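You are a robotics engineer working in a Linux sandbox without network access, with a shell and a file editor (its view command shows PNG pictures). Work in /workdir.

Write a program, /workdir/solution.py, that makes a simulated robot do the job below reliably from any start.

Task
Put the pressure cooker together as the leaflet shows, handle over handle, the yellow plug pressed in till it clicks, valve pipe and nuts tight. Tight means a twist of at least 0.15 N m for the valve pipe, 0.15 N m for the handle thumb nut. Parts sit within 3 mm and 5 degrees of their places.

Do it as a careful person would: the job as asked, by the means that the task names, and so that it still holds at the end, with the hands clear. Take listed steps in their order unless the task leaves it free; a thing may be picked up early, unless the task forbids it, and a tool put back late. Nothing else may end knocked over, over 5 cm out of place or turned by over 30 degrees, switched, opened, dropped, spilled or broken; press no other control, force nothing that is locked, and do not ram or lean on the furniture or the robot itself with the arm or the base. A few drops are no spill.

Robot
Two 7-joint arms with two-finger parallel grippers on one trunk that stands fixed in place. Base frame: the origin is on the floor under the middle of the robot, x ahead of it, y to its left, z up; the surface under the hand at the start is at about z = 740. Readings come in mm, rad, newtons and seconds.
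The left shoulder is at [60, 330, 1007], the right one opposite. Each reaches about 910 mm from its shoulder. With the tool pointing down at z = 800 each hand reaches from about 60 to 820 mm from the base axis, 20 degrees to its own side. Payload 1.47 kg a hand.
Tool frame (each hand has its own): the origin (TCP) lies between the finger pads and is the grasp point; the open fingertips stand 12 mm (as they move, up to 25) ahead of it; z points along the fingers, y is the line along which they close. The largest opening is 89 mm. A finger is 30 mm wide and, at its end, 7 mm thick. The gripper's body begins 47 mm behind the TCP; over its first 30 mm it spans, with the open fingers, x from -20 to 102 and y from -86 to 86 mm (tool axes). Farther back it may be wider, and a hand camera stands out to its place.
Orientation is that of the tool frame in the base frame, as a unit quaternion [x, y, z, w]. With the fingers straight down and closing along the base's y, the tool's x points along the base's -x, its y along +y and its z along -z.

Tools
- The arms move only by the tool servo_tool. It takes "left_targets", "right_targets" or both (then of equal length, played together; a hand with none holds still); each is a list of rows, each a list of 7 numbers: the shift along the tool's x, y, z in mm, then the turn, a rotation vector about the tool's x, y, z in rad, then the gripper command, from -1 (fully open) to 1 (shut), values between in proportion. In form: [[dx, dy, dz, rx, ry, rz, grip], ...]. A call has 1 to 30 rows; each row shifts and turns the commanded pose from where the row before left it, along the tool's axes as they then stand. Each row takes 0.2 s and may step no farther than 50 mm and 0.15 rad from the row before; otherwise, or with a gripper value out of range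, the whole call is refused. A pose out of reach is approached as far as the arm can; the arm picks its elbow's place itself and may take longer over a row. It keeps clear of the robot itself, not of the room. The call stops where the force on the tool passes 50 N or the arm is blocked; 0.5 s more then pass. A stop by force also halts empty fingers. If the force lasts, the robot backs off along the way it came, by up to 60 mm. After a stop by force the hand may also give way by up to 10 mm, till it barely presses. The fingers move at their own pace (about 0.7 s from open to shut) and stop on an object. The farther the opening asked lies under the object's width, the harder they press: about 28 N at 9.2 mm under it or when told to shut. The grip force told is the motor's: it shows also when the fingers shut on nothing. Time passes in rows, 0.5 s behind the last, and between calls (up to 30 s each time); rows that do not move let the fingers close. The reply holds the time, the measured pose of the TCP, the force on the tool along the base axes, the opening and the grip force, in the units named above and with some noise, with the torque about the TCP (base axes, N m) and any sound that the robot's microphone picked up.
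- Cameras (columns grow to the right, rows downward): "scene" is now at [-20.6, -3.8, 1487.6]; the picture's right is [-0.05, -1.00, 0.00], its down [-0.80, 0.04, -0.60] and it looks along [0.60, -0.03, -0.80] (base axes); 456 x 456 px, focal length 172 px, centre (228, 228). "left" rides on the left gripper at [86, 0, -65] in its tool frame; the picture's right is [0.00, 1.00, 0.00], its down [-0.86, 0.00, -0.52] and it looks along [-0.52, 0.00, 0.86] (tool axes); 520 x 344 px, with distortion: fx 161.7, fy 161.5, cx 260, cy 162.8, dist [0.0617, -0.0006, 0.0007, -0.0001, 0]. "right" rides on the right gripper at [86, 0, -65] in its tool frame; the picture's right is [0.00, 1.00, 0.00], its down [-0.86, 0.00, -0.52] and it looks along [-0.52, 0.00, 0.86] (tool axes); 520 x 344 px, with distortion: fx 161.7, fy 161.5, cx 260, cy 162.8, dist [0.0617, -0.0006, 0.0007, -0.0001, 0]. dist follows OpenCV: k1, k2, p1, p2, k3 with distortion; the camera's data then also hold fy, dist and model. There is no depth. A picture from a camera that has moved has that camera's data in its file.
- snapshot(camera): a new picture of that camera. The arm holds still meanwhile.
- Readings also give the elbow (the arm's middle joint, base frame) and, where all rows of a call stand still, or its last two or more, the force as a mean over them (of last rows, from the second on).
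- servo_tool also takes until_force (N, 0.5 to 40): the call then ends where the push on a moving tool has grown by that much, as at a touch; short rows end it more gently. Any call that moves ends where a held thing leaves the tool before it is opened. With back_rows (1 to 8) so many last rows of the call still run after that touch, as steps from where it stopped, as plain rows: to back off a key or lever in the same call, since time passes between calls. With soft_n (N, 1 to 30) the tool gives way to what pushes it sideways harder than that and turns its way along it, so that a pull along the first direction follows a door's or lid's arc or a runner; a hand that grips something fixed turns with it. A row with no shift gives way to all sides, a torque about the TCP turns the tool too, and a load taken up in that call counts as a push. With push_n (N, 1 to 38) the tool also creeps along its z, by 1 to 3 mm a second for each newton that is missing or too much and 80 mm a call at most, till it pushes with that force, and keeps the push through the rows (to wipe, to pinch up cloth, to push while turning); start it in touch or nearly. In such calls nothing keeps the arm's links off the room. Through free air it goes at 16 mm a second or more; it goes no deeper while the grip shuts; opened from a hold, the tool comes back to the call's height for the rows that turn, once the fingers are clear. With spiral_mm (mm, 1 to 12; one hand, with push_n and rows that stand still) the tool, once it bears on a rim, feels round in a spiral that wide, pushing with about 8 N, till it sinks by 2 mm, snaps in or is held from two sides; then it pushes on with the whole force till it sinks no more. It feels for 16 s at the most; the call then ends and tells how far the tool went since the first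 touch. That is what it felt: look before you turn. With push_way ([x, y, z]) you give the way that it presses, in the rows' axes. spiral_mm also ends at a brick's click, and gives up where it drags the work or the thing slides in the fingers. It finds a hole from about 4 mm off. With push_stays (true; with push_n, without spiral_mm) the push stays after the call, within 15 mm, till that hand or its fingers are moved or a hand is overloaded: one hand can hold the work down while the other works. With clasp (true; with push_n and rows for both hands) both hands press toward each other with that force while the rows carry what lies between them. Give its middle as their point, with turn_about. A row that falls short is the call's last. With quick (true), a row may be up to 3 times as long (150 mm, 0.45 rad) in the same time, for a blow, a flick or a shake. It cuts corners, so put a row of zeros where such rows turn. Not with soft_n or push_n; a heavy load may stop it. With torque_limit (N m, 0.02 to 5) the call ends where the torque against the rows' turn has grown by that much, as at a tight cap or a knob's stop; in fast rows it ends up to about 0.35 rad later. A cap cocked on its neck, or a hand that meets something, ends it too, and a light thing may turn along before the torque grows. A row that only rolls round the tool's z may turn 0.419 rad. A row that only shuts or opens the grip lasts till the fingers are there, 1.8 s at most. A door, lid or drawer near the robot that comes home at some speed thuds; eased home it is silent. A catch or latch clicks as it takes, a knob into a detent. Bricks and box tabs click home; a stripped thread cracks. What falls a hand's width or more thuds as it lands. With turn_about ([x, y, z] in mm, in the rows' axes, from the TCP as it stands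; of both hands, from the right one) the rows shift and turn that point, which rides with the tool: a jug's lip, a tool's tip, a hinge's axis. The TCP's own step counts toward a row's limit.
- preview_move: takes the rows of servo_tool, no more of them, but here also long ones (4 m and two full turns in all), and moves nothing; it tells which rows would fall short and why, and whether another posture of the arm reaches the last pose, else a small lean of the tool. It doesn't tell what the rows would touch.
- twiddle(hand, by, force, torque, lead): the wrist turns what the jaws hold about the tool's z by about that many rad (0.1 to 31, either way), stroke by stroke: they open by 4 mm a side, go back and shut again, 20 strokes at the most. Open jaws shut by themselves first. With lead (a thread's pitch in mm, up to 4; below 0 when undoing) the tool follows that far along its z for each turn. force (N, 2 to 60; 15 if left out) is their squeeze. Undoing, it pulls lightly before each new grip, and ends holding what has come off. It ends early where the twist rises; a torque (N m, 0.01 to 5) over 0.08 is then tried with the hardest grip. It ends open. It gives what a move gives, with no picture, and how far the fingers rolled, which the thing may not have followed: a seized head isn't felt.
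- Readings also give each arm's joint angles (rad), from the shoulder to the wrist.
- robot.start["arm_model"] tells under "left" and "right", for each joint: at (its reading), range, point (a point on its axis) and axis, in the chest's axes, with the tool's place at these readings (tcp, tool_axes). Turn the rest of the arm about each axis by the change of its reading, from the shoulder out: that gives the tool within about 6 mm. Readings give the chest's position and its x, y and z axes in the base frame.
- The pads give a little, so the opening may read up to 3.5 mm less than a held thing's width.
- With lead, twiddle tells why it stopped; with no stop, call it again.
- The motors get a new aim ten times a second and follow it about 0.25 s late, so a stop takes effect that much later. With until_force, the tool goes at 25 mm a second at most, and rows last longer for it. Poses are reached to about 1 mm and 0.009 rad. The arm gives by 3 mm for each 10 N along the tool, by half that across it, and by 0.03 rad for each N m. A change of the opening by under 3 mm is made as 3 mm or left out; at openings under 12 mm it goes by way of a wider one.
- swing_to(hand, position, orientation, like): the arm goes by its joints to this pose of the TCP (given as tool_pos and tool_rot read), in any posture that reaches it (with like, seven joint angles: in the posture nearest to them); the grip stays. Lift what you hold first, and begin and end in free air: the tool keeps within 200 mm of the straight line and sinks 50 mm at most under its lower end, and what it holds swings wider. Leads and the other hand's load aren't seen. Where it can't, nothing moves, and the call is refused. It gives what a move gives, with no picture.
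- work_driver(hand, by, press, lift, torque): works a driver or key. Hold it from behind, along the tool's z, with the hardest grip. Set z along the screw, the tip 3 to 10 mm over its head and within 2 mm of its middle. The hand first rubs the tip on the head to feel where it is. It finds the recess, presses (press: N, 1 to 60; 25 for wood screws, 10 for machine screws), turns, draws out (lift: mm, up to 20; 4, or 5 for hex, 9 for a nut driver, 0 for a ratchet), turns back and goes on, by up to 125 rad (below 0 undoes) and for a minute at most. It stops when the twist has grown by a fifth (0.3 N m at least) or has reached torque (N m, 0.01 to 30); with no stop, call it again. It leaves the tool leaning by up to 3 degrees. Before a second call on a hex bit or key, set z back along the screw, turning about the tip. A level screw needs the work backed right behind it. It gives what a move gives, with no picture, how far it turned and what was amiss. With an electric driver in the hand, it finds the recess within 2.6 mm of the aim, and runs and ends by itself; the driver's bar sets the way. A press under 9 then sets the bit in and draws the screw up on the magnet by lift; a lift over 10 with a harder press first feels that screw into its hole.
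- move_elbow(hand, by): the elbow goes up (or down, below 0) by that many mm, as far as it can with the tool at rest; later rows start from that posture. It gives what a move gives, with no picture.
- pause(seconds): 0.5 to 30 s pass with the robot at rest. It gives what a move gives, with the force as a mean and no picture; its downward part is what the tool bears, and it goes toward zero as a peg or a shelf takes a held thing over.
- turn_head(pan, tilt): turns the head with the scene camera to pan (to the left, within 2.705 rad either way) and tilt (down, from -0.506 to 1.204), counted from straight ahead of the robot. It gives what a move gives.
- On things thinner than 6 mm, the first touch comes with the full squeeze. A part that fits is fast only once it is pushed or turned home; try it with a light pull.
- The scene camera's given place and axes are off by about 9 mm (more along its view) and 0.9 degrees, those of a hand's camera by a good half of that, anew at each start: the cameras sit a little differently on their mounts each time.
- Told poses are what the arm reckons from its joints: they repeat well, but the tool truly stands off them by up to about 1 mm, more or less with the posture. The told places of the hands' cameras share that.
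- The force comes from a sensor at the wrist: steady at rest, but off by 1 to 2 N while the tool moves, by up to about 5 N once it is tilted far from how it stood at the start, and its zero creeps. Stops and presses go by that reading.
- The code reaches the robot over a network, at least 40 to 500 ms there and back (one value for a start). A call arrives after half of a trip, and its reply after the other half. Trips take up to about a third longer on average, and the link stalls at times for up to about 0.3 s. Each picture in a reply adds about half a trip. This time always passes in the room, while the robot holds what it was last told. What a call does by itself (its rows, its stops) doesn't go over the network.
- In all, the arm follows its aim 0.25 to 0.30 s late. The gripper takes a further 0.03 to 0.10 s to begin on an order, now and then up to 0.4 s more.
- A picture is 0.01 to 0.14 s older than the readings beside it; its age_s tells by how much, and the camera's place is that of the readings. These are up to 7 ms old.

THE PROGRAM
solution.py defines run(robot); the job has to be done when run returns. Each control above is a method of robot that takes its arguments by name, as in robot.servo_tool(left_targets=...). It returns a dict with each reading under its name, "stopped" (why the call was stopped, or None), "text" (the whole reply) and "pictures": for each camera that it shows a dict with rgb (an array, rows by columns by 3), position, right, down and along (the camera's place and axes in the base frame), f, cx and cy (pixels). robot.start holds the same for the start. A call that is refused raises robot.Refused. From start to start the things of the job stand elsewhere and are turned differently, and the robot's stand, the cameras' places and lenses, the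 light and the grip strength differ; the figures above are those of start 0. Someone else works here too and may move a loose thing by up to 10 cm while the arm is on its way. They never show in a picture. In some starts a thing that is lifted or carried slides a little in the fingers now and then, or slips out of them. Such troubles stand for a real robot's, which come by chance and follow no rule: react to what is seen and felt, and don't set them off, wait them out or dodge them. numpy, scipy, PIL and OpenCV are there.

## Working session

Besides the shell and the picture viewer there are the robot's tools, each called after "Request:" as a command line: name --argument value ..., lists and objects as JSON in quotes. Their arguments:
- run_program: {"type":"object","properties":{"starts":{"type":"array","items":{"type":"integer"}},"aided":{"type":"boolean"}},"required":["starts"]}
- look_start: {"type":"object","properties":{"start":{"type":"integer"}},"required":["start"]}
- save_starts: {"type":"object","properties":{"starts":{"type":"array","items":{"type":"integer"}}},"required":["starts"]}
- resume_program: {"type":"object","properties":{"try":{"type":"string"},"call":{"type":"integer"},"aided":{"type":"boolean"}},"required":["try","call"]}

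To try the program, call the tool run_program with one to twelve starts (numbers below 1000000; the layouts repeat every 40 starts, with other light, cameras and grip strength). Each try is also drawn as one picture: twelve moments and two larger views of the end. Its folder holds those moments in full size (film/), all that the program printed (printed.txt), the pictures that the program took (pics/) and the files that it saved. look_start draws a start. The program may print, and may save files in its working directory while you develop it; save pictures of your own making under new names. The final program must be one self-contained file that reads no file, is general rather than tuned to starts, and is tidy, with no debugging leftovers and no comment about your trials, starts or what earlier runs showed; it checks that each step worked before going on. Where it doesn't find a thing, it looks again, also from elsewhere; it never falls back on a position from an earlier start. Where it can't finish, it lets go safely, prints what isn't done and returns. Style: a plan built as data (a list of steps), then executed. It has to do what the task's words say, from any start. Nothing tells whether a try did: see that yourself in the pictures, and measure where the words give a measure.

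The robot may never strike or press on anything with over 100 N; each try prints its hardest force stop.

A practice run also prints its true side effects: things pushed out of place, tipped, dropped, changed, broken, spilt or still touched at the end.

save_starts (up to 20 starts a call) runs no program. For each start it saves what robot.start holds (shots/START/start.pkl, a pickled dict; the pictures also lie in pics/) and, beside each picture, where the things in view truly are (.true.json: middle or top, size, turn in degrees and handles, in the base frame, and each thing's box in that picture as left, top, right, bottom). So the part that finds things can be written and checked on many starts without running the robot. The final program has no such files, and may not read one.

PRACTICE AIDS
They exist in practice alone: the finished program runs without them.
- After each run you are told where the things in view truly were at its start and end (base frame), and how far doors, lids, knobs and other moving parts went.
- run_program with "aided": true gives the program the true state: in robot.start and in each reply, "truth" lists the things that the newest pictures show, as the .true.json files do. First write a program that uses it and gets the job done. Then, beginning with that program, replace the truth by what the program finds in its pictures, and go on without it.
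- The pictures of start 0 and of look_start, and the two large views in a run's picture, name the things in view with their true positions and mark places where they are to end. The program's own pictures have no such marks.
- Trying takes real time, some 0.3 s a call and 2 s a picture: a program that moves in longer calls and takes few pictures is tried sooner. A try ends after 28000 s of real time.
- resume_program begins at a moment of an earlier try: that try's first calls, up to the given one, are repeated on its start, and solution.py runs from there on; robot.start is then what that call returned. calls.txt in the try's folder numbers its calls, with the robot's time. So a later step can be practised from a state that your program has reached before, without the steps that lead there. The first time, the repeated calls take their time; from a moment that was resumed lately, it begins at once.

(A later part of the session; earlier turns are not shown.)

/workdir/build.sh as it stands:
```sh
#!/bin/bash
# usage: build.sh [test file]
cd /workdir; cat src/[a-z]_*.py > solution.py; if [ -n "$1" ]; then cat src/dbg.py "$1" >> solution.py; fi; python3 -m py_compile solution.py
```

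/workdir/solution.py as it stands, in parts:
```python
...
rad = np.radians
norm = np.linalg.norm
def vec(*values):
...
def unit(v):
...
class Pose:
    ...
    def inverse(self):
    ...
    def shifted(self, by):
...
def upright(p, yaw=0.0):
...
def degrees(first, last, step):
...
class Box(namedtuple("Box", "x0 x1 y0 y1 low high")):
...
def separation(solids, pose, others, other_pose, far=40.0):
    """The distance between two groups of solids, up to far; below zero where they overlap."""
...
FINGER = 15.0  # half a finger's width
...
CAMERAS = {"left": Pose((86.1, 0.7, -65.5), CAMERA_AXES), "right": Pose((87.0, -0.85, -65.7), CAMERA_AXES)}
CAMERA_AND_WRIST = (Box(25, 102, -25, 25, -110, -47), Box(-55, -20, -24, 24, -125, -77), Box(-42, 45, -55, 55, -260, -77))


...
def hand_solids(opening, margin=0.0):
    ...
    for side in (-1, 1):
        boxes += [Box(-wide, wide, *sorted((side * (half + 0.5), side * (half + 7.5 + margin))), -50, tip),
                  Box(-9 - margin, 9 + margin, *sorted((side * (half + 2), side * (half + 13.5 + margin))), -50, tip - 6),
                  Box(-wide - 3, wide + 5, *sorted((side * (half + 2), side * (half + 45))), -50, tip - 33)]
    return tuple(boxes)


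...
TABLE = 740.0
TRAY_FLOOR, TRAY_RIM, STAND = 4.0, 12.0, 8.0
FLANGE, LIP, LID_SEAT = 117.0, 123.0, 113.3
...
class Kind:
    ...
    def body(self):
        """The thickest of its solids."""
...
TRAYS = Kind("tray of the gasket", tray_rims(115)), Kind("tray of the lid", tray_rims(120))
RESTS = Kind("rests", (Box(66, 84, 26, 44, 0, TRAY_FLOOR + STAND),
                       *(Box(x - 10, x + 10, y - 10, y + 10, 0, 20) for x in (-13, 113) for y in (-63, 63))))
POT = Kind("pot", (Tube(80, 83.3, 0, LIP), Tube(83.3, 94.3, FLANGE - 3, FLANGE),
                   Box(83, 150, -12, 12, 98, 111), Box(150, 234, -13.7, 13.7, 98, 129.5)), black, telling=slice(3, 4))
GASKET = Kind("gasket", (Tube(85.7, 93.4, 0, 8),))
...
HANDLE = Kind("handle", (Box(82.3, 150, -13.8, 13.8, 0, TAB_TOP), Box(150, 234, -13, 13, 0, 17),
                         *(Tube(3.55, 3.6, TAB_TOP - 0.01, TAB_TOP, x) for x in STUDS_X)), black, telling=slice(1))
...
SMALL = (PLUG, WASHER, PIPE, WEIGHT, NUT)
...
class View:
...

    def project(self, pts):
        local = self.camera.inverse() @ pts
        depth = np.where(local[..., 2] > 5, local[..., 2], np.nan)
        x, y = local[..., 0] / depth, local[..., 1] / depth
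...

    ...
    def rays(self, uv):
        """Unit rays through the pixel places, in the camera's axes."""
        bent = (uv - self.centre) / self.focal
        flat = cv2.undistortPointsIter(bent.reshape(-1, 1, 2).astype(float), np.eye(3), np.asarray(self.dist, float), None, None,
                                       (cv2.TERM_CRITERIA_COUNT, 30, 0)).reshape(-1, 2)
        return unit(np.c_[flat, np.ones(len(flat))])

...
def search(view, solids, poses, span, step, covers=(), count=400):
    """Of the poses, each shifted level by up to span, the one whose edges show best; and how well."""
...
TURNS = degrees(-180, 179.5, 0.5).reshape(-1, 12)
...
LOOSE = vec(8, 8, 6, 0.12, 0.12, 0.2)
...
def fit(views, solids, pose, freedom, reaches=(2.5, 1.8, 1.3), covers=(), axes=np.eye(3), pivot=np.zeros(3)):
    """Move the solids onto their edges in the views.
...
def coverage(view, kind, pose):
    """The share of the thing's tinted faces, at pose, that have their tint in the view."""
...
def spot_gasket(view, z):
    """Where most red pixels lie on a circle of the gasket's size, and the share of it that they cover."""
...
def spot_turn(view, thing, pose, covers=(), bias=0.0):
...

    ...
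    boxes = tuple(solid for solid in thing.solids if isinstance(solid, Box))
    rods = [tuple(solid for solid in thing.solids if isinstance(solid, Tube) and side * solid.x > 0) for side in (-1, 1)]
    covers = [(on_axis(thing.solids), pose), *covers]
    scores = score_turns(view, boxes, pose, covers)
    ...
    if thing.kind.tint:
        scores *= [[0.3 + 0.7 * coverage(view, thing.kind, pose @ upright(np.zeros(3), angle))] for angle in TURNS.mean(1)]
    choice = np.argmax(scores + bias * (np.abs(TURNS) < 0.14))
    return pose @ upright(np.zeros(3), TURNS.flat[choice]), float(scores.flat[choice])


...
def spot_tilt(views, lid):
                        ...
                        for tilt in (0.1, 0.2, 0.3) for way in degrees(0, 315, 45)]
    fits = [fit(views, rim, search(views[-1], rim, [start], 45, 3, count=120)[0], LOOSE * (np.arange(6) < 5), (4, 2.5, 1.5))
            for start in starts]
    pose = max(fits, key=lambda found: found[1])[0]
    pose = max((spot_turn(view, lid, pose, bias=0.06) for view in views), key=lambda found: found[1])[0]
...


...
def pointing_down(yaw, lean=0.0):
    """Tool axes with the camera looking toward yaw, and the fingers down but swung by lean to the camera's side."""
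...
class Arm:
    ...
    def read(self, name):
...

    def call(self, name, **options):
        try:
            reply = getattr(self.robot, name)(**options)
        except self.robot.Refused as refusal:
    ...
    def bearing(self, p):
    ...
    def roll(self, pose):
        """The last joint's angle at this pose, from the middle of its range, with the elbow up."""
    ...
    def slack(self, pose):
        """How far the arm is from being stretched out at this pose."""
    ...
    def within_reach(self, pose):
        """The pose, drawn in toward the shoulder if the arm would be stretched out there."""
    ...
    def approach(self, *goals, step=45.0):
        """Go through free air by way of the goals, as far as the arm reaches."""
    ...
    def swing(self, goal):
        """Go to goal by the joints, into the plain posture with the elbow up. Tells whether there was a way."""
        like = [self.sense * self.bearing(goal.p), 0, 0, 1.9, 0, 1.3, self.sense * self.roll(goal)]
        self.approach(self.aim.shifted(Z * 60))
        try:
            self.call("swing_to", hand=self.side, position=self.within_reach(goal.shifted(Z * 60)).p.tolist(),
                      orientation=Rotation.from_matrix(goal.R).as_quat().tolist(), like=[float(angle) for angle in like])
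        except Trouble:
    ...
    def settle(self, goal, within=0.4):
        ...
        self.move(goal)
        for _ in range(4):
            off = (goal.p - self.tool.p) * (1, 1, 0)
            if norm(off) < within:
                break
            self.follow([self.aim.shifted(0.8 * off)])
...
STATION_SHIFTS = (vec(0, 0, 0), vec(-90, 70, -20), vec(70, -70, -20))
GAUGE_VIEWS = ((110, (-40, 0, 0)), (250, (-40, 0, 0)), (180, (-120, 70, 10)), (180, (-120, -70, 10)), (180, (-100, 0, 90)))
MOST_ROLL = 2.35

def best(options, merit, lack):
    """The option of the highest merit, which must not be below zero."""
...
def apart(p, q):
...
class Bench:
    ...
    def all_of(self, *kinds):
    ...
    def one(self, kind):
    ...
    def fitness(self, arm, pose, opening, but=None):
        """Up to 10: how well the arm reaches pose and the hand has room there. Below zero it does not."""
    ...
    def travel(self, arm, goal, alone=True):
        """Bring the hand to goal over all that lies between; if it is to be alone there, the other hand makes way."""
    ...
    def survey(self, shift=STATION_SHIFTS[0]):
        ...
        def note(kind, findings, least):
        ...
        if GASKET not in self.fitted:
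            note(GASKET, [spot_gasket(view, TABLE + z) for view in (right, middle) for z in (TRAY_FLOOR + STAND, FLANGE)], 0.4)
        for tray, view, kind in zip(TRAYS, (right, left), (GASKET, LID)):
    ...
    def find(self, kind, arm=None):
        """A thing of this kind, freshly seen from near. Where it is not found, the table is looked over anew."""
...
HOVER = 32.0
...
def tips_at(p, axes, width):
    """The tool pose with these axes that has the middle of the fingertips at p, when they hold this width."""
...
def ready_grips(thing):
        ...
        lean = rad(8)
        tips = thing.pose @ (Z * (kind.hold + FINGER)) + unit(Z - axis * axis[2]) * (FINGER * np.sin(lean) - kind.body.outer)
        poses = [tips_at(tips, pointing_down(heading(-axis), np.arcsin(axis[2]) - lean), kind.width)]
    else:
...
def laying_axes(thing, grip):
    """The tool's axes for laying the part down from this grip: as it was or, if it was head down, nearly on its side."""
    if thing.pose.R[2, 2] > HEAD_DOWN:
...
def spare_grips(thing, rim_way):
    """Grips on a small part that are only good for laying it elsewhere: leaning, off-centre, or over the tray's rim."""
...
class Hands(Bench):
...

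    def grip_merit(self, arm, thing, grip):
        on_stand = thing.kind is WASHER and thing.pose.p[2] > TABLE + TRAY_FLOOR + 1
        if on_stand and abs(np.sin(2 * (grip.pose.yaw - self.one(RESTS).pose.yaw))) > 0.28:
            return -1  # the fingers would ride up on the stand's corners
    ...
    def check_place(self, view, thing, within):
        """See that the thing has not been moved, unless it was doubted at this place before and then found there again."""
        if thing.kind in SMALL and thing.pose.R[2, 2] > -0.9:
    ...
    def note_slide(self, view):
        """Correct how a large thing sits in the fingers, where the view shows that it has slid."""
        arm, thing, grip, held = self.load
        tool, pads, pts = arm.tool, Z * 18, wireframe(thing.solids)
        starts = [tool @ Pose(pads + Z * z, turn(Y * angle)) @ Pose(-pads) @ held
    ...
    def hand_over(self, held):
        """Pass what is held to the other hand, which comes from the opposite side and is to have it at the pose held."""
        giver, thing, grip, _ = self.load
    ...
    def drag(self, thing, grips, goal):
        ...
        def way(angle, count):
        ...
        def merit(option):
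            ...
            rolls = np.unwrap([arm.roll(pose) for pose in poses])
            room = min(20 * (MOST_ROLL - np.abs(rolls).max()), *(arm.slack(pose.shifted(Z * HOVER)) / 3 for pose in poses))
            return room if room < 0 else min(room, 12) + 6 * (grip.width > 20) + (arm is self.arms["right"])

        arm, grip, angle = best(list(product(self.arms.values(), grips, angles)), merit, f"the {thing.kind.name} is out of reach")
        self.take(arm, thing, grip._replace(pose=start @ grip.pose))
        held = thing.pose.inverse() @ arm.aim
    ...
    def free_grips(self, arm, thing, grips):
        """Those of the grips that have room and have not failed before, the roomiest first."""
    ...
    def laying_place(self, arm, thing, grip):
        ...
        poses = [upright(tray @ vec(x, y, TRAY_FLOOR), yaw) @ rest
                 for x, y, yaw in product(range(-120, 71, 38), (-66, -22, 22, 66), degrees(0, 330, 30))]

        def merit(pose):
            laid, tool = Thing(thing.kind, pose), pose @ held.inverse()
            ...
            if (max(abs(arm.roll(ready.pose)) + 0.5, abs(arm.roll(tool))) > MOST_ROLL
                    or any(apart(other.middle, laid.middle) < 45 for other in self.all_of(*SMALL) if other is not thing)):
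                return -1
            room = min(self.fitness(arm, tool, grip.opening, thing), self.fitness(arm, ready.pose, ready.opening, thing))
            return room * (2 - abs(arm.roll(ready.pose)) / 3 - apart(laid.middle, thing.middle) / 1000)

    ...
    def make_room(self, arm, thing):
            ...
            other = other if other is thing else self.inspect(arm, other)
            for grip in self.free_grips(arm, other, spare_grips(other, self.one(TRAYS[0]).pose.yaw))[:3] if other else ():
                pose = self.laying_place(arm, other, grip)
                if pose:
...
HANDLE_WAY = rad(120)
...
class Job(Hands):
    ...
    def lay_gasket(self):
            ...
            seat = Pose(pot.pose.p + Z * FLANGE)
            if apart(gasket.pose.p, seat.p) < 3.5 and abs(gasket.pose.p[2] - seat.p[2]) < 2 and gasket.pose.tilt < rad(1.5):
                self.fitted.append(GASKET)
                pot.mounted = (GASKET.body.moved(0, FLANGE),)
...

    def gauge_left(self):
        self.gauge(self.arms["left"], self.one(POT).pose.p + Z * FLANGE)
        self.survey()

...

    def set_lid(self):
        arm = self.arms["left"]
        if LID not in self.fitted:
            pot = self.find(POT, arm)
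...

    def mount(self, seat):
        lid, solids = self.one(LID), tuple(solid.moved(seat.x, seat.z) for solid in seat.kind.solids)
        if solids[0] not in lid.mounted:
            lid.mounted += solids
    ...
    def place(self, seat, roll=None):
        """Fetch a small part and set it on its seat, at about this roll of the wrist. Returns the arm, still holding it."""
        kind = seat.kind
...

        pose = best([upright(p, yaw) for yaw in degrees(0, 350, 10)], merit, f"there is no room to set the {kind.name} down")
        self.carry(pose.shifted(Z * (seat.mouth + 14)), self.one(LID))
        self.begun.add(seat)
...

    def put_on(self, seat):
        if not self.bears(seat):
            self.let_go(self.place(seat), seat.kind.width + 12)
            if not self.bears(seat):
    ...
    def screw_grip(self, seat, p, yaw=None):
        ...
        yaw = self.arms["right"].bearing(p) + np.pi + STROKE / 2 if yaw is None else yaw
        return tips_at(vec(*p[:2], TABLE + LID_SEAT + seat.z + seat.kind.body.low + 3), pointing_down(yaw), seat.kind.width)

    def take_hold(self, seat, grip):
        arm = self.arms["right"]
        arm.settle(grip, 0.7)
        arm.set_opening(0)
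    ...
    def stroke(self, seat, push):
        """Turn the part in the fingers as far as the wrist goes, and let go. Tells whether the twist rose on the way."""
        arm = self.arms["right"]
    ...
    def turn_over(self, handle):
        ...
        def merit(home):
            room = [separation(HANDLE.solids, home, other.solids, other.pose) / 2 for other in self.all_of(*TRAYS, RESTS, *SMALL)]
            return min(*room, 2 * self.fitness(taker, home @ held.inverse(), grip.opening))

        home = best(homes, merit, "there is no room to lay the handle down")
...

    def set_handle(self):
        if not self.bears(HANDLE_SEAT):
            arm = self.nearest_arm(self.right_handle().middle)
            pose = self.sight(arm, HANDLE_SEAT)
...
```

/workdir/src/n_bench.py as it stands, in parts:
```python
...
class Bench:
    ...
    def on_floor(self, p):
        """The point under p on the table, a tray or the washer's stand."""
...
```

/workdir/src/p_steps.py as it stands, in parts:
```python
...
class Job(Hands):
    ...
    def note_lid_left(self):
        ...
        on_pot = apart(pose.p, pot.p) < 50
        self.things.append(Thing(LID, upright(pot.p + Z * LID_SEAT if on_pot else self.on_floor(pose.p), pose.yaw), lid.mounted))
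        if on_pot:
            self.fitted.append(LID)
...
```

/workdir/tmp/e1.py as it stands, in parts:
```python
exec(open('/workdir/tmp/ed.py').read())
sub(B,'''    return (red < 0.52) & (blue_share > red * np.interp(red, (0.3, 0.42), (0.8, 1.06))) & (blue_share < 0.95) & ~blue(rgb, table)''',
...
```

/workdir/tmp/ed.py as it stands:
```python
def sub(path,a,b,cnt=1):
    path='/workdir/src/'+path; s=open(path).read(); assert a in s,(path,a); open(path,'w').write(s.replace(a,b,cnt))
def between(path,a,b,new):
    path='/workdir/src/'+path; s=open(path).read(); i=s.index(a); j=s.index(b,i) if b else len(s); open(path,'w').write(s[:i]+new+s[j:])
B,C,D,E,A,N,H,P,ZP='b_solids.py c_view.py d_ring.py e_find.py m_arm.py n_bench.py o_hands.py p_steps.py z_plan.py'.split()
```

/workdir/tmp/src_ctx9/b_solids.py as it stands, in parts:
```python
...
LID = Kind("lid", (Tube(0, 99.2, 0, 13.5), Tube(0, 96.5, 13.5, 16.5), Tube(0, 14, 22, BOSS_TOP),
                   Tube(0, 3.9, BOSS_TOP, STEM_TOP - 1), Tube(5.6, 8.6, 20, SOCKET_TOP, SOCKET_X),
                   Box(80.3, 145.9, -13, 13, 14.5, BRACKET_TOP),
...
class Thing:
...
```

```bash
cd /workdir && cp solution.py tmp/before_tidy.py && python3 - <<'E'
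exec(open('tmp/ed.py').read())
sub(B,'''CAMERA_AND_WRIST = (Box(25, 102, -25, 25, -110, -47), Box(-55, -20, -24, 24, -125, -77), Box(-42, 45, -55, 55, -260, -77))''',
'''CAMERA_AND_WRIST = (Box(25, 102, -25, 25, -110, -47), Box(-55, -20, -24, 24, -125, -77),
                    Box(-42, 45, -55, 55, -260, -77))''')
sub(B,'''        boxes += [Box(-wide, wide, *sorted((side * (half + 0.5), side * (half + 7.5 + margin))), -50, tip),
                  Box(-9 - margin, 9 + margin, *sorted((side * (half + 2), side * (half + 13.5 + margin))), -50, tip - 6),
                  Box(-wide - 3, wide + 5, *sorted((side * (half + 2), side * (half + 45))), -50, tip - 33)]''',
'''        boxes += [Box(-wide, wide, *sorted(side * (half + vec(0.5, 7.5 + margin))), -50, tip),
                  Box(-9 - margin, 9 + margin, *sorted(side * (half + vec(2, 13.5 + margin))), -50, tip - 6),
                  Box(-wide - 3, wide + 5, *sorted(side * (half + vec(2, 45))), -50, tip - 33)]''')
sub(C,'''        bent = (uv - self.centre) / self.focal
        flat = cv2.undistortPointsIter(bent.reshape(-1, 1, 2).astype(float), np.eye(3), np.asarray(self.dist, float), None, None,
''','''        bent = ((uv - self.centre) / self.focal).reshape(-1, 1, 2).astype(float)
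        flat = cv2.undistortPointsIter(bent, np.eye(3), np.asarray(self.dist, float), None, None,
''')
sub(C,'''    def project(self, pts):
''','''    def project(self, pts):
        """The pixel places of the points; not a number for those behind the camera."""
''')
sub(E,'''    rods = [tuple(solid for solid in thing.solids if isinstance(solid, Tube) and side * solid.x > 0) for side in (-1, 1)]''',
'''    rods = [tuple(solid for solid in thing.solids if isinstance(solid, Tube) and side * solid.x > 0)
            for side in (-1, 1)]''')
sub(E,'''        scores *= [[0.3 + 0.7 * coverage(view, thing.kind, pose @ upright(np.zeros(3), angle))] for angle in TURNS.mean(1)]''',
'''        scores *= [[0.3 + 0.7 * coverage(view, thing.kind, pose @ upright(np.zeros(3), angle))]
                   for angle in TURNS.mean(1)]''')
sub(E,'''    fits = [fit(views, rim, search(views[-1], rim, [start], 45, 3, count=120)[0], LOOSE * (np.arange(6) < 5), (4, 2.5, 1.5))
            for start in starts]
''','''    starts = [search(views[-1], rim, [start], 45, 3, count=120)[0] for start in starts]
    fits = [fit(views, rim, start, LOOSE * (np.arange(6) < 5), (4, 2.5, 1.5)) for start in starts]
''')
sub(A,'''        self.approach(self.aim.shifted(Z * 60))
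        try:
            self.call("swing_to", hand=self.side, position=self.within_reach(goal.shifted(Z * 60)).p.tolist(),
                      orientation=Rotation.from_matrix(goal.R).as_quat().tolist(), like=[float(angle) for angle in like])''',
'''        self.approach(self.aim.shifted(Z * 60))
        try:
            self.call("swing_to", hand=self.side, position=self.within_reach(goal.shifted(Z * 60)).p.tolist(),
                      orientation=Rotation.from_matrix(goal.R).as_quat().tolist(), like=like.tolist())''')
sub(A,'''        like = [self.sense * self.bearing(goal.p), 0, 0, 1.9, 0, 1.3, self.sense * self.roll(goal)]''',
'''        like = vec(self.sense * self.bearing(goal.p), 0, 0, 1.9, 0, 1.3, self.sense * self.roll(goal))''')
sub(A,'''    def call(self, name, **options):
''','''    def call(self, name, **options):
        """Use one of the robot's controls, and keep the readings of its reply."""
''')
sub(N,'''GAUGE_VIEWS = ((110, (-40, 0, 0)), (250, (-40, 0, 0)), (180, (-120, 70, 10)), (180, (-120, -70, 10)), (180, (-100, 0, 90)))''',
'''GAUGE_VIEWS = ((110, (-40, 0, 0)), (250, (-40, 0, 0)),
               (180, (-120, 70, 10)), (180, (-120, -70, 10)), (180, (-100, 0, 90)))''')
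sub(N,'''            note(GASKET, [spot_gasket(view, TABLE + z) for view in (right, middle) for z in (TRAY_FLOOR + STAND, FLANGE)], 0.4)''',
'''            heights = TABLE + vec(TRAY_FLOOR + STAND, FLANGE)
            note(GASKET, [spot_gasket(view, z) for view in (right, middle) for z in heights], 0.4)''')
sub(H,'''        tips = thing.pose @ (Z * (kind.hold + FINGER)) + unit(Z - axis * axis[2]) * (FINGER * np.sin(lean) - kind.body.outer)
''','''        across = unit(Z - axis * axis[2])
        tips = thing.pose @ (Z * (kind.hold + FINGER)) + across * (FINGER * np.sin(lean) - kind.body.outer)
''')
sub(H,'''"""The tool's axes for laying the part down from this grip: as it was or, if it was head down, nearly on its side."""''',
'''"""The tool's axes for laying the part down from this grip: as it was or, if head down, nearly on its side."""''')
sub(H,'''"""See that the thing has not been moved, unless it was doubted at this place before and then found there again."""''',
'''"""See that the thing has not been moved, unless it was doubted here before and then found here again."""''')
sub(H,'''"""Pass what is held to the other hand, which comes from the opposite side and is to have it at the pose held."""''',
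'''"""Pass what is held to the other hand, which comes from the far side and is to have it at the pose held."""''')
sub(H,'''            room = min(20 * (MOST_ROLL - np.abs(rolls).max()), *(arm.slack(pose.shifted(Z * HOVER)) / 3 for pose in poses))
''','''            slack = min(arm.slack(pose.shifted(Z * HOVER)) for pose in poses)
            room = min(20 * (MOST_ROLL - np.abs(rolls).max()), slack / 3)
''')
sub(H,'''        arm, grip, angle = best(list(product(self.arms.values(), grips, angles)), merit, f"the {thing.kind.name} is out of reach")
''','''        options = list(product(self.arms.values(), grips, angles))
        arm, grip, angle = best(options, merit, f"the {thing.kind.name} is out of reach")
''')
sub(H,'''                 for x, y, yaw in product(range(-120, 71, 38), (-66, -22, 22, 66), degrees(0, 330, 30))]
''','''                 for x, y, yaw in product(range(-120, 71, 38), (-66, -22, 22, 66), degrees(0, 330, 30))]
        others = [other for other in self.all_of(*SMALL) if other is not thing]
''')
sub(H,'''                    or any(apart(other.middle, laid.middle) < 45 for other in self.all_of(*SMALL) if other is not thing)):
                return -1
            room = min(self.fitness(arm, tool, grip.opening, thing), self.fitness(arm, ready.pose, ready.opening, thing))
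''','''                    or any(apart(other.middle, laid.middle) < 45 for other in others)):
                return -1
            room = min(self.fitness(arm, tool, grip.opening, thing),
                       self.fitness(arm, ready.pose, ready.opening, thing))
''')
sub(H,'''            for grip in self.free_grips(arm, other, spare_grips(other, self.one(TRAYS[0]).pose.yaw))[:3] if other else ():
''','''            grips = spare_grips(other, self.one(TRAYS[0]).pose.yaw) if other else []
            for grip in self.free_grips(arm, other, grips)[:3]:
''')
sub(H,'''    def grip_merit(self, arm, thing, grip):
''','''    def grip_merit(self, arm, thing, grip):
        """How good the grip is: roomy, wide open and not far rolled. Below zero it has no room."""
''')
sub(H,'''        arm, thing, grip, held = self.load
        self.travel(arm, pose @ held.inverse())''','''        arm, thing, _, held = self.load
        self.travel(arm, pose @ held.inverse())''')
sub(P,'''        for _ in range(4):
            pot = self.find(POT)
            goal = best([upright((x, y, TABLE), HANDLE_WAY) for y in range(-160, 141, 10)], self.pot_merit, "no room for the pot")
''','''        places = [upright((x, y, TABLE), HANDLE_WAY) for y in range(-160, 141, 10)]
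        for _ in range(4):
            pot = self.find(POT)
            goal = best(places, self.pot_merit, "there is no room for the pot")
''')
sub(P,'''            if apart(gasket.pose.p, seat.p) < 3.5 and abs(gasket.pose.p[2] - seat.p[2]) < 2 and gasket.pose.tilt < rad(1.5):
''','''            off = seat.inverse() @ gasket.pose
            if norm(off.p[:2]) < 3.5 and abs(off.p[2]) < 2 and off.tilt < rad(1.5):
''')
sub(P,'''        """Fetch a small part and set it on its seat, at about this roll of the wrist. Returns the arm, still holding it."""''',
'''        """Fetch a small part and set it on its seat, at about this roll of the wrist. Returns the arm that holds it."""''')
sub(P,'''        pose = best([upright(p, yaw) for yaw in degrees(0, 350, 10)], merit, f"there is no room to set the {kind.name} down")
''','''        poses = [upright(p, yaw) for yaw in degrees(0, 350, 10)]
        pose = best(poses, merit, f"there is no room to set the {kind.name} down")
''')
sub(P,'''        return tips_at(vec(*p[:2], TABLE + LID_SEAT + seat.z + seat.kind.body.low + 3), pointing_down(yaw), seat.kind.width)
''','''        z = TABLE + LID_SEAT + seat.z + seat.kind.body.low + 3
        return tips_at(vec(*p[:2], z), pointing_down(yaw), seat.kind.width)
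''')
sub(P,'''"""Turn the part in the fingers as far as the wrist goes, and let go. Tells whether the twist rose on the way."""''',
'''"""Turn the part as far as the wrist goes, and let go. Tells whether the twist rose on the way."""''')
sub(P,'''            room = [separation(HANDLE.solids, home, other.solids, other.pose) / 2 for other in self.all_of(*TRAYS, RESTS, *SMALL)]
''','''            room = [separation(HANDLE.solids, home, other.solids, other.pose) / 2
                    for other in self.all_of(*TRAYS, RESTS, *SMALL)]
''')
sub(P,'''    def set_lid(self):
''','''    def set_lid(self):
        """Lower the lid over the gasket."""
''')
sub(P,'''    def take_hold(self, seat, grip):
''','''    def take_hold(self, seat, grip):
        """Close the right hand on a part that is on its thread."""
''')
sub(P,'''    def set_handle(self):
''','''    def set_handle(self):
        """Lower the lid handle over the two studs."""
''')
sub(P,'''    def gauge_left(self):
''','''    def gauge_left(self):
        """Gauge the left camera at the gasket on the pot, and look over the table anew."""
''')
sub(P,'''    def mount(self, seat):
''','''    def mount(self, seat):
        """Note that the part now belongs to the lid."""
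''')
sub(P,'''    def put_on(self, seat):
''','''    def put_on(self, seat):
        """Set a small part on its seat, unless it is there already."""
''')
E
./build.sh; awk 'length>120{print FILENAME":"FNR": "length}' src/[a-z]_*.py; grep -n "#" solution.py | grep -v "# ----" | cut -c1-160; grep -n -B3 -A1 "^# -----" solution.py | awk -F'[-:]' '{print length($0)-length($1)-1}' | tr '\n' ' '
```

```text
src/p_steps.py:105: 129
194:FINGER = 15.0  # half a finger's width
218:# Each has its origin under its middle. Pot, lid and handle have theirs on the
219:# cooker's axis, with x along the handles.
648:RIM_LEVEL = {yellow: 0.56, blue: 0.12, black: 0.25}  # where a part's true rim lies in its blurred mask
1047:    # Room for the hand
1102:    # Looking
1270:HEAD_DOWN = -0.35  # the upward part of a part's axis below which it has to be turned first
1332:            return -1  # the fingers would ride up on the stand's corners
1368:            arm.touch(-Z * 6, 3)  # down to the floor, or past the washer's underside
1565:# Where a part goes: its origin in the frame of what takes it; how high over that it first meets the mark
1566:# (the solids that take it); how far it must then sink to have entered, under what push and with what play.
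1578:# How the left hand keeps the lid from turning: the fingertips' x and z on the lid, the wrist's lean, and the opening.
1579:# The thin bracket is only straddled, since it would creep in a pinch and lift the lid.
1853:                self.begun.remove(seat)  # the fingers hold the bare thread
40 44 0 75 0 1 55 0 0 73 0 1 23 0 0 83 0 1 23 0 0 77 78 1 41 58 0 75 0 1 22 0 0 88 0 1 0 0 0 93 0 1 73 0 0 71 0 1 65 0 0 113 0 1 25 19 0 105 0 1 34 112 0 76 0 1 38 26 0 75 0 
```

```bash
cd /workdir && python3 - <<'E'
exec(open('tmp/ed.py').read())
sub(P,'''        self.things.append(Thing(LID, upright(pot.p + Z * LID_SEAT if on_pot else self.on_floor(pose.p), pose.yaw), lid.mounted))
''','''        p = pot.p + Z * LID_SEAT if on_pot else self.on_floor(pose.p)
        self.things.append(Thing(LID, upright(p, pose.yaw), lid.mounted))
''')
for f in (B,C,D,E,A,N,H,P,ZP):
    s=open('src/'+f).read().strip('\n'); open('src/'+f,'w').write('\n\n'+s+'\n')
E
./build.sh tmp/x0.py && echo ok
```

```text
ok
```

Request:
run_program --starts '[84,87,91,113,116,95,96,97,98,99,101,103]' --aided true

```text
start 84: the program ran to its end; ended at 1448 s after 885 calls; force stops 0; side effects: none; picture: runs/059_start84/film.png
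truly, at the start (base frame, mm): small pressure cooker pot middle [711.0, 38.0, 805.0], turned -83.0 degrees; lid gasket middle [715.0, -285.0, 756.0], turned -90.0 degrees; small pressure cooker lid middle [713.0, 413.0, 767.0], turned -163.0 degrees; valve washer middle [740.0, -250.0, 753.0], turned -90.0 degrees; valve weight middle [594.0, -250.0, 757.0], turned 93.0 degrees; lid handle middle [568.0, 368.0, 753.0], turned -73.0 degrees; safety plug middle [547.0, -292.0, 752.0], turned -101.0 degrees; valve pipe middle [735.0, -320.0, 759.0], turned -90.0 degrees; handle thumb nut middle [521.0, -184.0, 752.0], turned 171.0 degrees; handle thumb nut middle [571.0, -382.0, 752.0], turned 124.0 degrees
truly, at the end (base frame, mm): small pressure cooker pot middle [525.0, 45.0, 805.0], turned 116.0 degrees; small pressure cooker lid middle [546.0, 0.0, 876.0], turned 117.0 degrees; valve washer middle [556.0, -20.0, 890.0], turned -93.0 degrees; valve weight middle [557.0, -21.0, 919.0], turned 90.0 degrees; lid handle middle [486.0, 122.0, 879.0], turned 115.0 degrees; valve pipe middle [556.0, -21.0, 907.0], turned 41.0 degrees; brown tray middle [688.0, 405.0, 746.0], turned -73.0 degrees; beige tray middle [667.0, -285.0, 746.0], turned -90.0 degrees
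stand the pot within reach: the pot is no longer where it was seen
lay the gasket on the pot: the right arm did not get through: stopped in row 4 (right hand): the held thing left the tool; the commanded pose is now the measured one
set the lid on: the left arm did not get through: stopped in row 3 (left hand): the held thing left the tool; the commanded pose is now the measured one
The plug is home, and its click was heard.
The valve pipe has taken a twist of 0.24 N m.
The nut has taken a twist of 0.21 N m.
The nut has taken a twist of 0.27 N m.
The pressure cooker is put together.

start 87: the program ran to its end; ended at 959 s after 582 calls; force stops 0; side effects: cooker pipe on the floor; picture: runs/059_start87/film.png
truly, at the start (base frame, mm): small pressure cooker pot middle [674.0, -9.0, 805.0], turned -15.0 degrees; lid gasket middle [715.0, -335.0, 756.0], turned -90.0 degrees; small pressure cooker lid middle [694.0, 282.0, 767.0], turned 179.0 degrees; valve washer middle [740.0, -300.0, 753.0], turned -90.0 degrees; valve weight middle [675.0, -335.0, 757.0], turned -90.0 degrees; lid handle middle [542.0, 284.0, 753.0], turned -91.0 degrees; safety plug middle [561.0, -358.0, 752.0], turned -177.0 degrees; valve pipe middle [825.0, -194.0, 751.0], turned -154.0 degrees; handle thumb nut middle [534.0, -183.0, 748.0], turned 26.0 degrees; handle thumb nut middle [560.0, -395.0, 752.0], turned -90.0 degrees
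truly, at the end (base frame, mm): small pressure cooker pot middle [521.0, 45.0, 805.0], turned 119.0 degrees; small pressure cooker lid middle [545.0, 6.0, 877.0], turned 118.0 degrees; valve washer middle [556.0, -15.0, 890.0], turned -84.0 degrees; valve weight middle [675.0, -336.0, 757.0], turned -90.0 degrees; lid handle middle [542.0, 284.0, 753.0], turned -91.0 degrees; safety plug middle [579.0, -59.0, 884.0], turned -161.0 degrees; handle thumb nut middle [534.0, -183.0, 748.0], turned 26.0 degrees; handle thumb nut middle [560.0, -395.0, 752.0], turned -90.0 degrees; beige tray middle [665.0, -336.0, 746.0], turned -90.0 degrees; brown tray middle [667.0, 283.0, 746.0], turned -91.0 degrees
The plug is home, and its click was heard.
screw the valve pipe tight: the fingers missed the valve pipe on its thread
screw the valve pipe tight: the valve pipe was not found
screw the valve pipe tight: the valve pipe was not found
screw the valve pipe tight: the valve pipe was not found
screw the valve pipe tight: the valve pipe was not found
screw the valve pipe tight: the valve pipe was not found
Not done: screw the valve pipe tight; see that the lid still sits true; turn the lid back over the pot's handle; put the weight on; put the lid handle on; screw the inner thumb nut tight; screw the outer thumb nut tight; see that the weight is still on; see that handle stands over handle

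start 91: the program ran to its end; ended at 1491 s after 902 calls; force stops 0; side effects: none; picture: runs/059_start91/film.png
truly, at the start (base frame, mm): small pressure cooker pot middle [639.0, 62.0, 805.0], turned -29.0 degrees; lid gasket middle [665.0, -285.0, 756.0], turned -90.0 degrees; small pressure cooker lid middle [648.0, 377.0, 767.0], turned -179.0 degrees; valve washer middle [690.0, -250.0, 753.0], turned -90.0 degrees; valve weight middle [625.0, -285.0, 757.0], turned -90.0 degrees; lid handle middle [497.0, 375.0, 753.0], turned -89.0 degrees; safety plug middle [534.0, -311.0, 752.0], turned -123.0 degrees; valve pipe middle [829.0, -345.0, 751.0], turned 37.0 degrees; handle thumb nut middle [464.0, -335.0, 752.0], turned -132.0 degrees; handle thumb nut middle [501.0, -247.0, 752.0], turned -101.0 degrees; beige tray middle [615.0, -285.0, 746.0], turned -90.0 degrees
truly, at the end (base frame, mm): small pressure cooker pot middle [510.0, 52.0, 805.0], turned 114.0 degrees; small pressure cooker lid middle [529.0, 11.0, 876.0], turned 114.0 degrees; valve weight middle [538.0, -10.0, 919.0], turned -85.0 degrees; lid handle middle [473.0, 134.0, 879.0], turned 114.0 degrees; handle thumb nut middle [483.0, 113.0, 890.0], turned 40.0 degrees; brown tray middle [622.0, 376.0, 746.0], turned -89.0 degrees; beige tray middle [615.0, -284.0, 746.0], turned -90.0 degrees; yellow t-shirt middle [712.0, -551.0, 762.0], its own corners (two of the hem, then the upper outer ends) [[661.0, -574.0, 743.0], [716.0, -545.0, 742.0], [744.0, -612.0, 741.0], [668.0, -436.0, 741.0]], the middle of its top edge [757.0, -515.0, 742.0], 22% lying open
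The plug is home, and its click was heard.
The valve pipe has taken a twist of 0.23 N m.
put the weight on: the fingers do not get at the weight
The nut has taken a twist of 0.21 N m.
The nut has taken a twist of 0.21 N m.
The pressure cooker is put together.

start 113: the program ran to its end; ended at 1478 s after 876 calls; force stops 0; side effects: none; picture: runs/059_start113/film.png
truly, at the start (base frame, mm): small pressure cooker pot middle [692.0, 44.0, 805.0], turned 149.0 degrees; lid gasket middle [664.0, -275.0, 756.0], turned -78.0 degrees; small pressure cooker lid middle [661.0, 379.0, 767.0], turned 179.0 degrees; valve washer middle [681.0, -235.0, 753.0], turned -78.0 degrees; valve weight middle [625.0, -283.0, 757.0], turned -78.0 degrees; lid handle middle [510.0, 382.0, 753.0], turned -91.0 degrees; safety plug middle [517.0, -306.0, 754.0], turned -78.0 degrees; valve pipe middle [734.0, -165.0, 755.0], turned 27.0 degrees; handle thumb nut middle [500.0, -154.0, 748.0], turned -160.0 degrees; handle thumb nut middle [540.0, -401.0, 752.0], turned -105.0 degrees
truly, at the end (base frame, mm): small pressure cooker pot middle [508.0, 64.0, 805.0], turned 115.0 degrees; small pressure cooker lid middle [528.0, 19.0, 876.0], turned 115.0 degrees; valve washer middle [538.0, -2.0, 890.0], turned -105.0 degrees; valve weight middle [538.0, -1.0, 919.0], turned -83.0 degrees; lid handle middle [471.0, 143.0, 879.0], turned 115.0 degrees; brown tray middle [635.0, 380.0, 746.0], turned -91.0 degrees; beige tray middle [617.0, -286.0, 746.0], turned -78.0 degrees; yellow t-shirt middle [712.0, -550.0, 762.0], its own corners (two of the hem, then the upper outer ends) [[661.0, -573.0, 743.0], [716.0, -544.0, 742.0], [744.0, -612.0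, 741.0], [668.0, -435.0, 741.0]], the middle of its top edge [757.0, -515.0, 742.0], 22% lying open
The plug is home, and its click was heard.
The valve pipe has taken a twist of 0.27 N m.
The nut has taken a twist of 0.24 N m.
The nut has taken a twist of 0.26 N m.
The pressure cooker is put together.

start 116: the program ran to its end; ended at 1676 s after 975 calls; force stops 0; side effects: none; picture: runs/059_start116/film.png
truly, at the start (base frame, mm): small pressure cooker pot middle [643.0, 12.0, 805.0], turned -159.0 degrees; lid gasket middle [665.0, -285.0, 756.0], turned -90.0 degrees; small pressure cooker lid middle [656.0, 378.0, 767.0], turned -170.0 degrees; valve washer middle [690.0, -250.0, 753.0], turned -90.0 degrees; valve weight middle [625.0, -285.0, 757.0], turned -90.0 degrees; lid handle middle [507.0, 351.0, 753.0], turned -80.0 degrees; safety plug middle [542.0, -247.0, 752.0], turned -95.0 degrees; valve pipe middle [795.0, -298.0, 751.0], turned -25.0 degrees; handle thumb nut middle [464.0, -287.0, 752.0], turned -95.0 degrees; handle thumb nut middle [510.0, -345.0, 752.0], turned -90.0 degrees; beige tray middle [615.0, -285.0, 746.0], turned -90.0 degrees
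truly, at the end (base frame, mm): small pressure cooker pot middle [506.0, 46.0, 805.0], turned 113.0 degrees; small pressure cooker lid middle [523.0, 5.0, 876.0], turned 112.0 degrees; valve weight middle [532.0, -16.0, 919.0], turned -8.0 degrees; lid handle middle [471.0, 130.0, 879.0], turned 113.0 degrees; handle thumb nut middle [496.0, 70.0, 890.0], turned -27.0 degrees; handle thumb nut middle [480.0, 109.0, 890.0], turned -39.0 degrees; brown tray middle [630.0, 373.0, 746.0], turned -80.0 degrees; beige tray middle [616.0, -286.0, 746.0], turned -90.0 degrees; yellow t-shirt middle [712.0, -551.0, 762.0], its own corners (two of the hem, then the upper outer ends) [[661.0, -574.0, 743.0], [716.0, -545.0, 742.0], [744.0, -612.0, 741.0], [668.0, -436.0, 741.0]], the middle of its top edge [757.0, -515.0, 742.0], 22% lying open
set the plug in its socket: the plug is no longer where it was seen
The plug is home, and its click was heard.
screw the valve pipe tight: the valve pipe is no longer where it was seen
The valve pipe has taken a twist of 0.24 N m.
The nut has taken a twist of 0.31 N m.
The nut has taken a twist of 0.27 N m.
The pressure cooker is put together.

start 95: the program ran to its end; ended at 1543 s after 854 calls; force stops 0; side effects: none; picture: runs/059_start95/film.png
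truly, at the start (base frame, mm): small pressure cooker pot middle [655.0, 89.0, 805.0], turned -89.0 degrees; lid gasket middle [665.0, -235.0, 756.0], turned -90.0 degrees; small pressure cooker lid middle [663.0, 407.0, 767.0], turned 179.0 degrees; valve washer middle [690.0, -200.0, 753.0], turned -90.0 degrees; valve weight middle [625.0, -235.0, 757.0], turned -90.0 degrees; lid handle middle [511.0, 409.0, 753.0], turned -91.0 degrees; safety plug middle [524.0, -201.0, 752.0], turned -162.0 degrees; valve pipe middle [685.0, -270.0, 759.0], turned -90.0 degrees; handle thumb nut middle [513.0, -81.0, 748.0], turned -175.0 degrees; handle thumb nut middle [503.0, -240.0, 752.0], turned 135.0 degrees; yellow t-shirt middle [712.0, -501.0, 762.0], its own corners (two of the hem, then the upper outer ends) [[661.0, -524.0, 743.0], [716.0, -495.0, 742.0], [744.0, -562.0, 741.0], [668.0, -386.0, 741.0]], the middle of its top edge [757.0, -465.0, 742.0], 22% lying open; brown tray middle [636.0, 407.0, 746.0], turned -91.0 degrees
truly, at the end (base frame, mm): small pressure cooker pot middle [507.0, 135.0, 805.0], turned 119.0 degrees; small pressure cooker lid middle [529.0, 94.0, 876.0], turned 119.0 degrees; valve washer middle [540.0, 74.0, 890.0], turned -93.0 degrees; valve weight middle [540.0, 74.0, 919.0], turned -92.0 degrees; lid handle middle [464.0, 213.0, 879.0], turned 118.0 degrees; valve pipe middle [540.0, 73.0, 907.0], turned 53.0 degrees; handle thumb nut middle [495.0, 156.0, 890.0], turned 62.0 degrees; handle thumb nut middle [475.0, 193.0, 890.0], turned -88.0 degrees; brown tray middle [636.0, 407.0, 746.0], turned -91.0 degrees; yellow t-shirt middle [712.0, -501.0, 762.0], its own corners (two of the hem, then the upper outer ends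) [[661.0, -524.0, 743.0], [716.0, -495.0, 742.0], [744.0, -562.0, 741.0], [668.0, -386.0, 741.0]], the middle of its top edge [757.0, -465.0, 742.0], 22% lying open; beige tray middle [615.0, -236.0, 746.0], turned -90.0 degrees
The plug is home, and its click was heard.
The valve pipe has taken a twist of 0.22 N m.
The nut has taken a twist of 0.25 N m.
The nut has taken a twist of 0.25 N m.
The pressure cooker is put together.

start 96: the program ran to its end; ended at 1736 s after 958 calls; force stops 0; side effects: none; picture: runs/059_start96/film.png
truly, at the start (base frame, mm): small pressure cooker pot middle [700.0, 29.0, 805.0], turned -155.0 degrees; lid gasket middle [715.0, -285.0, 756.0], turned -90.0 degrees; small pressure cooker lid middle [687.0, 373.0, 767.0], turned 174.0 degrees; valve washer middle [740.0, -250.0, 753.0], turned -90.0 degrees; valve weight middle [675.0, -285.0, 757.0], turned -90.0 degrees; lid handle middle [536.0, 389.0, 753.0], turned -96.0 degrees; safety plug middle [568.0, -265.0, 752.0], turned 128.0 degrees; valve pipe middle [735.0, -320.0, 759.0], turned -90.0 degrees; handle thumb nut middle [541.0, -186.0, 752.0], turned 22.0 degrees; handle thumb nut middle [583.0, -340.0, 752.0], turned -69.0 degrees; beige tray middle [665.0, -285.0, 746.0], turned -90.0 degrees
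truly, at the end (base frame, mm): small pressure cooker pot middle [509.0, 48.0, 805.0], turned 119.0 degrees; small pressure cooker lid middle [532.0, 5.0, 876.0], turned 118.0 degrees; valve washer middle [543.0, -16.0, 890.0], turned -93.0 degrees; valve weight middle [543.0, -15.0, 919.0], turned -91.0 degrees; lid handle middle [468.0, 124.0, 879.0], turned 118.0 degrees; handle thumb nut middle [478.0, 104.0, 890.0], turned 164.0 degrees; handle thumb nut middle [498.0, 67.0, 890.0], turned 74.0 degrees; brown tray middle [660.0, 376.0, 746.0], turned -96.0 degrees; beige tray middle [665.0, -285.0, 746.0], turned -90.0 degrees
set the plug in its socket: the right arm fell short
set the plug in its socket: the plug is no longer where it was seen
The plug is home, and its click was heard.
The valve pipe has taken a twist of 0.26 N m.
The nut has taken a twist of 0.25 N m.
The nut has taken a twist of 0.23 N m.
The pressure cooker is put together.

start 97: the program ran to its end; ended at 1528 s after 870 calls; force stops 0; side effects: none; picture: runs/059_start97/film.png
truly, at the start (base frame, mm): small pressure cooker pot middle [643.0, -123.0, 805.0], turned -2.0 degrees; lid gasket middle [665.0, -385.0, 756.0], turned -90.0 degrees; small pressure cooker lid middle [664.0, 250.0, 767.0], turned 163.0 degrees; valve washer middle [690.0, -350.0, 753.0], turned -90.0 degrees; valve weight middle [505.0, -390.0, 757.0], turned 145.0 degrees; lid handle middle [518.0, 294.0, 753.0], turned -107.0 degrees; safety plug middle [512.0, -481.0, 752.0], turned -45.0 degrees; valve pipe middle [685.0, -420.0, 759.0], turned -90.0 degrees; handle thumb nut middle [478.0, -336.0, 752.0], turned -171.0 degrees; handle thumb nut middle [510.0, -445.0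, 752.0], turned -90.0 degrees
truly, at the end (base frame, mm): small pressure cooker pot middle [507.0, 35.0, 805.0], turned 121.0 degrees; small pressure cooker lid middle [532.0, -8.0, 876.0], turned 121.0 degrees; valve washer middle [543.0, -28.0, 890.0], turned -91.0 degrees; valve weight middle [544.0, -28.0, 919.0], turned 144.0 degrees; lid handle middle [463.0, 108.0, 879.0], turned 121.0 degrees; beige tray middle [615.0, -385.0, 746.0], turned -90.0 degrees; brown tray middle [638.0, 258.0, 746.0], turned -107.0 degrees
The plug is home, and its click was heard.
screw the valve pipe tight: the left arm fell short
The valve pipe has taken a twist of 0.25 N m.
The nut has taken a twist of 0.28 N m.
The nut has taken a twist of 0.29 N m.
The pressure cooker is put together.

start 98: the program ran to its end; ended at 1469 s after 839 calls; force stops 0; side effects: none; picture: runs/059_start98/film.png
truly, at the start (base frame, mm): small pressure cooker pot middle [713.0, -92.0, 805.0], turned 1.0 degrees; lid gasket middle [663.0, -396.0, 756.0], turned -91.0 degrees; small pressure cooker lid middle [643.0, 174.0, 767.0], turned -171.0 degrees; valve washer middle [689.0, -361.0, 753.0], turned -91.0 degrees; valve weight middle [623.0, -395.0, 757.0], turned -91.0 degrees; lid handle middle [493.0, 148.0, 753.0], turned -81.0 degrees; safety plug middle [491.0, -382.0, 752.0], turned 177.0 degrees; valve pipe middle [682.0, -431.0, 759.0], turned -91.0 degrees; handle thumb nut middle [514.0, -236.0, 748.0], turned -52.0 degrees; handle thumb nut middle [503.0, -478.0, 752.0], turned 123.0 degrees
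truly, at the end (base frame, mm): small pressure cooker pot middle [507.0, -59.0, 805.0], turned 118.0 degrees; small pressure cooker lid middle [528.0, -103.0, 876.0], turned 118.0 degrees; valve washer middle [539.0, -124.0, 890.0], turned -91.0 degrees; valve weight middle [540.0, -123.0, 919.0], turned -90.0 degrees; lid handle middle [466.0, 17.0, 879.0], turned 117.0 degrees; safety plug middle [562.0, -168.0, 884.0], turned -139.0 degrees; valve pipe middle [539.0, -123.0, 907.0], turned 31.0 degrees; beige tray middle [613.0, -395.0, 746.0], turned -91.0 degrees; brown tray middle [616.0, 169.0, 746.0], turned -81.0 degrees
The plug is home, and its click was heard.
The valve pipe has taken a twist of 0.23 N m.
put the lid handle on: the handle is no longer where it was seen
The nut has taken a twist of 0.22 N m.
The nut has taken a twist of 0.29 N m.
The pressure cooker is put together.

start 99: the program ran to its end; ended at 1525 s after 906 calls; force stops 0; side effects: none; picture: runs/059_start99/film.png
truly, at the start (base frame, mm): small pressure cooker pot middle [676.0, 46.0, 805.0], turned -176.0 degrees; lid gasket middle [712.0, -287.0, 756.0], turned -91.0 degrees; small pressure cooker lid middle [704.0, 386.0, 767.0], turned -176.0 degrees; valve washer middle [738.0, -252.0, 753.0], turned -91.0 degrees; valve weight middle [672.0, -286.0, 757.0], turned -91.0 degrees; lid handle middle [553.0, 375.0, 753.0], turned -86.0 degrees; safety plug middle [594.0, -264.0, 752.0], turned 35.0 degrees; valve pipe middle [731.0, -322.0, 759.0], turned -91.0 degrees; handle thumb nut middle [550.0, -196.0, 752.0], turned -99.0 degrees; handle thumb nut middle [553.0, -375.0, 752.0], turned -116.0 degrees; beige tray middle [662.0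, -285.0, 746.0], turned -91.0 degrees
truly, at the end (base frame, mm): small pressure cooker pot middle [530.0, 41.0, 805.0], turned 122.0 degrees; small pressure cooker lid middle [554.0, -1.0, 876.0], turned 122.0 degrees; valve washer middle [566.0, -20.0, 890.0], turned -93.0 degrees; valve weight middle [566.0, -20.0, 919.0], turned -91.0 degrees; lid handle middle [482.0, 114.0, 879.0], turned 121.0 degrees; safety plug middle [592.0, -63.0, 884.0], turned -158.0 degrees; valve pipe middle [566.0, -21.0, 907.0], turned 42.0 degrees; handle thumb nut middle [516.0, 59.0, 890.0], turned 127.0 degrees; handle thumb nut middle [494.0, 95.0, 890.0], turned 22.0 degrees; brown tray middle [677.0, 384.0, 746.0], turned -86.0 degrees; beige tray middle [662.0, -285.0, 746.0], turned -92.0 degrees
The plug is home, and its click was heard.
The valve pipe has taken a twist of 0.24 N m.
The nut has taken a twist of 0.22 N m.
The nut has taken a twist of 0.26 N m.
see that handle stands over handle: the pot's handle does not show
see that handle stands over handle: the pot's handle does not show
The pressure cooker is put together.

start 101: the program ran to its end; ended at 1276 s after 790 calls; force stops 0; side effects: none; picture: runs/059_start101/film.png
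truly, at the start (base frame, mm): small pressure cooker pot middle [711.0, -51.0, 805.0], turned -7.0 degrees; lid gasket middle [665.0, -385.0, 756.0], turned -90.0 degrees; small pressure cooker lid middle [642.0, 221.0, 767.0], turned -178.0 degrees; valve washer middle [690.0, -350.0, 753.0], turned -90.0 degrees; valve weight middle [625.0, -385.0, 757.0], turned -90.0 degrees; lid handle middle [490.0, 216.0, 753.0], turned -88.0 degrees; safety plug middle [526.0, -467.0, 752.0], turned -77.0 degrees; valve pipe middle [685.0, -420.0, 759.0], turned -90.0 degrees; handle thumb nut middle [510.0, -208.0, 748.0], turned 70.0 degrees; handle thumb nut middle [491.0, -420.0, 752.0], turned -96.0 degrees; brown tray middle [615.0, 220.0, 746.0], turned -88.0 degrees
truly, at the end (base frame, mm): small pressure cooker pot middle [510.0, -5.0, 805.0], turned 118.0 degrees; small pressure cooker lid middle [531.0, -46.0, 876.0], turned 118.0 degrees; valve weight middle [541.0, -66.0, 919.0], turned -93.0 degrees; lid handle middle [468.0, 74.0, 879.0], turned 118.0 degrees; beige tray middle [615.0, -385.0, 746.0], turned -90.0 degrees; brown tray middle [615.0, 220.0, 746.0], turned -88.0 degrees
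The plug is home, and its click was heard.
The valve pipe has taken a twist of 0.22 N m.
The nut has taken a twist of 0.22 N m.
The nut has taken a twist of 0.22 N m.
The pressure cooker is put together.

start 103: the program ran to its end; ended at 1475 s after 846 calls; force stops 0; side effects: none; picture: runs/059_start103/film.png
truly, at the start (base frame, mm): small pressure cooker pot middle [638.0, 143.0, 805.0], turned -104.0 degrees; lid gasket middle [713.0, -205.0, 756.0], turned -90.0 degrees; small pressure cooker lid middle [710.0, 501.0, 767.0], turned 173.0 degrees; valve washer middle [738.0, -170.0, 753.0], turned -90.0 degrees; valve weight middle [673.0, -205.0, 757.0], turned -90.0 degrees; lid handle middle [559.0, 519.0, 753.0], turned -97.0 degrees; safety plug middle [580.0, -186.0, 752.0], turned 139.0 degrees; valve pipe middle [733.0, -240.0, 759.0], turned -90.0 degrees; handle thumb nut middle [521.0, -146.0, 752.0], turned -27.0 degrees; handle thumb nut middle [548.0, -292.0, 752.0], turned -180.0 degrees; beige tray middle [663.0, -205.0, 746.0], turned -90.0 degrees
truly, at the end (base frame, mm): small pressure cooker pot middle [523.0, 96.0, 805.0], turned 112.0 degrees; small pressure cooker lid middle [540.0, 50.0, 876.0], turned 113.0 degrees; valve washer middle [549.0, 29.0, 890.0], turned -99.0 degrees; valve weight middle [549.0, 29.0, 919.0], turned -98.0 degrees; lid handle middle [489.0, 176.0, 879.0], turned 111.0 degrees; safety plug middle [568.0, -18.0, 884.0], turned -143.0 degrees; valve pipe middle [549.0, 29.0, 907.0], turned 45.0 degrees; handle thumb nut middle [497.0, 154.0, 890.0], turned 111.0 degrees; handle thumb nut middle [513.0, 115.0, 890.0], turned -13.0 degrees; brown tray middle [683.0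, 505.0, 746.0], turned -97.0 degrees; yellow t-shirt middle [762.0, -451.0, 762.0], its own corners (two of the hem, then the upper outer ends) [[711.0, -474.0, 743.0], [766.0, -445.0, 742.0], [794.0, -512.0, 741.0], [718.0, -336.0, 741.0]], the middle of its top edge [807.0, -415.0, 742.0], 22% lying open
The plug is home, and its click was heard.
The valve pipe has taken a twist of 0.29 N m.
screw the inner thumb nut tight: the nut is no longer where it was seen
The nut has taken a twist of 0.23 N m.
The nut has taken a twist of 0.26 N m.
The pressure cooker is put together.
```

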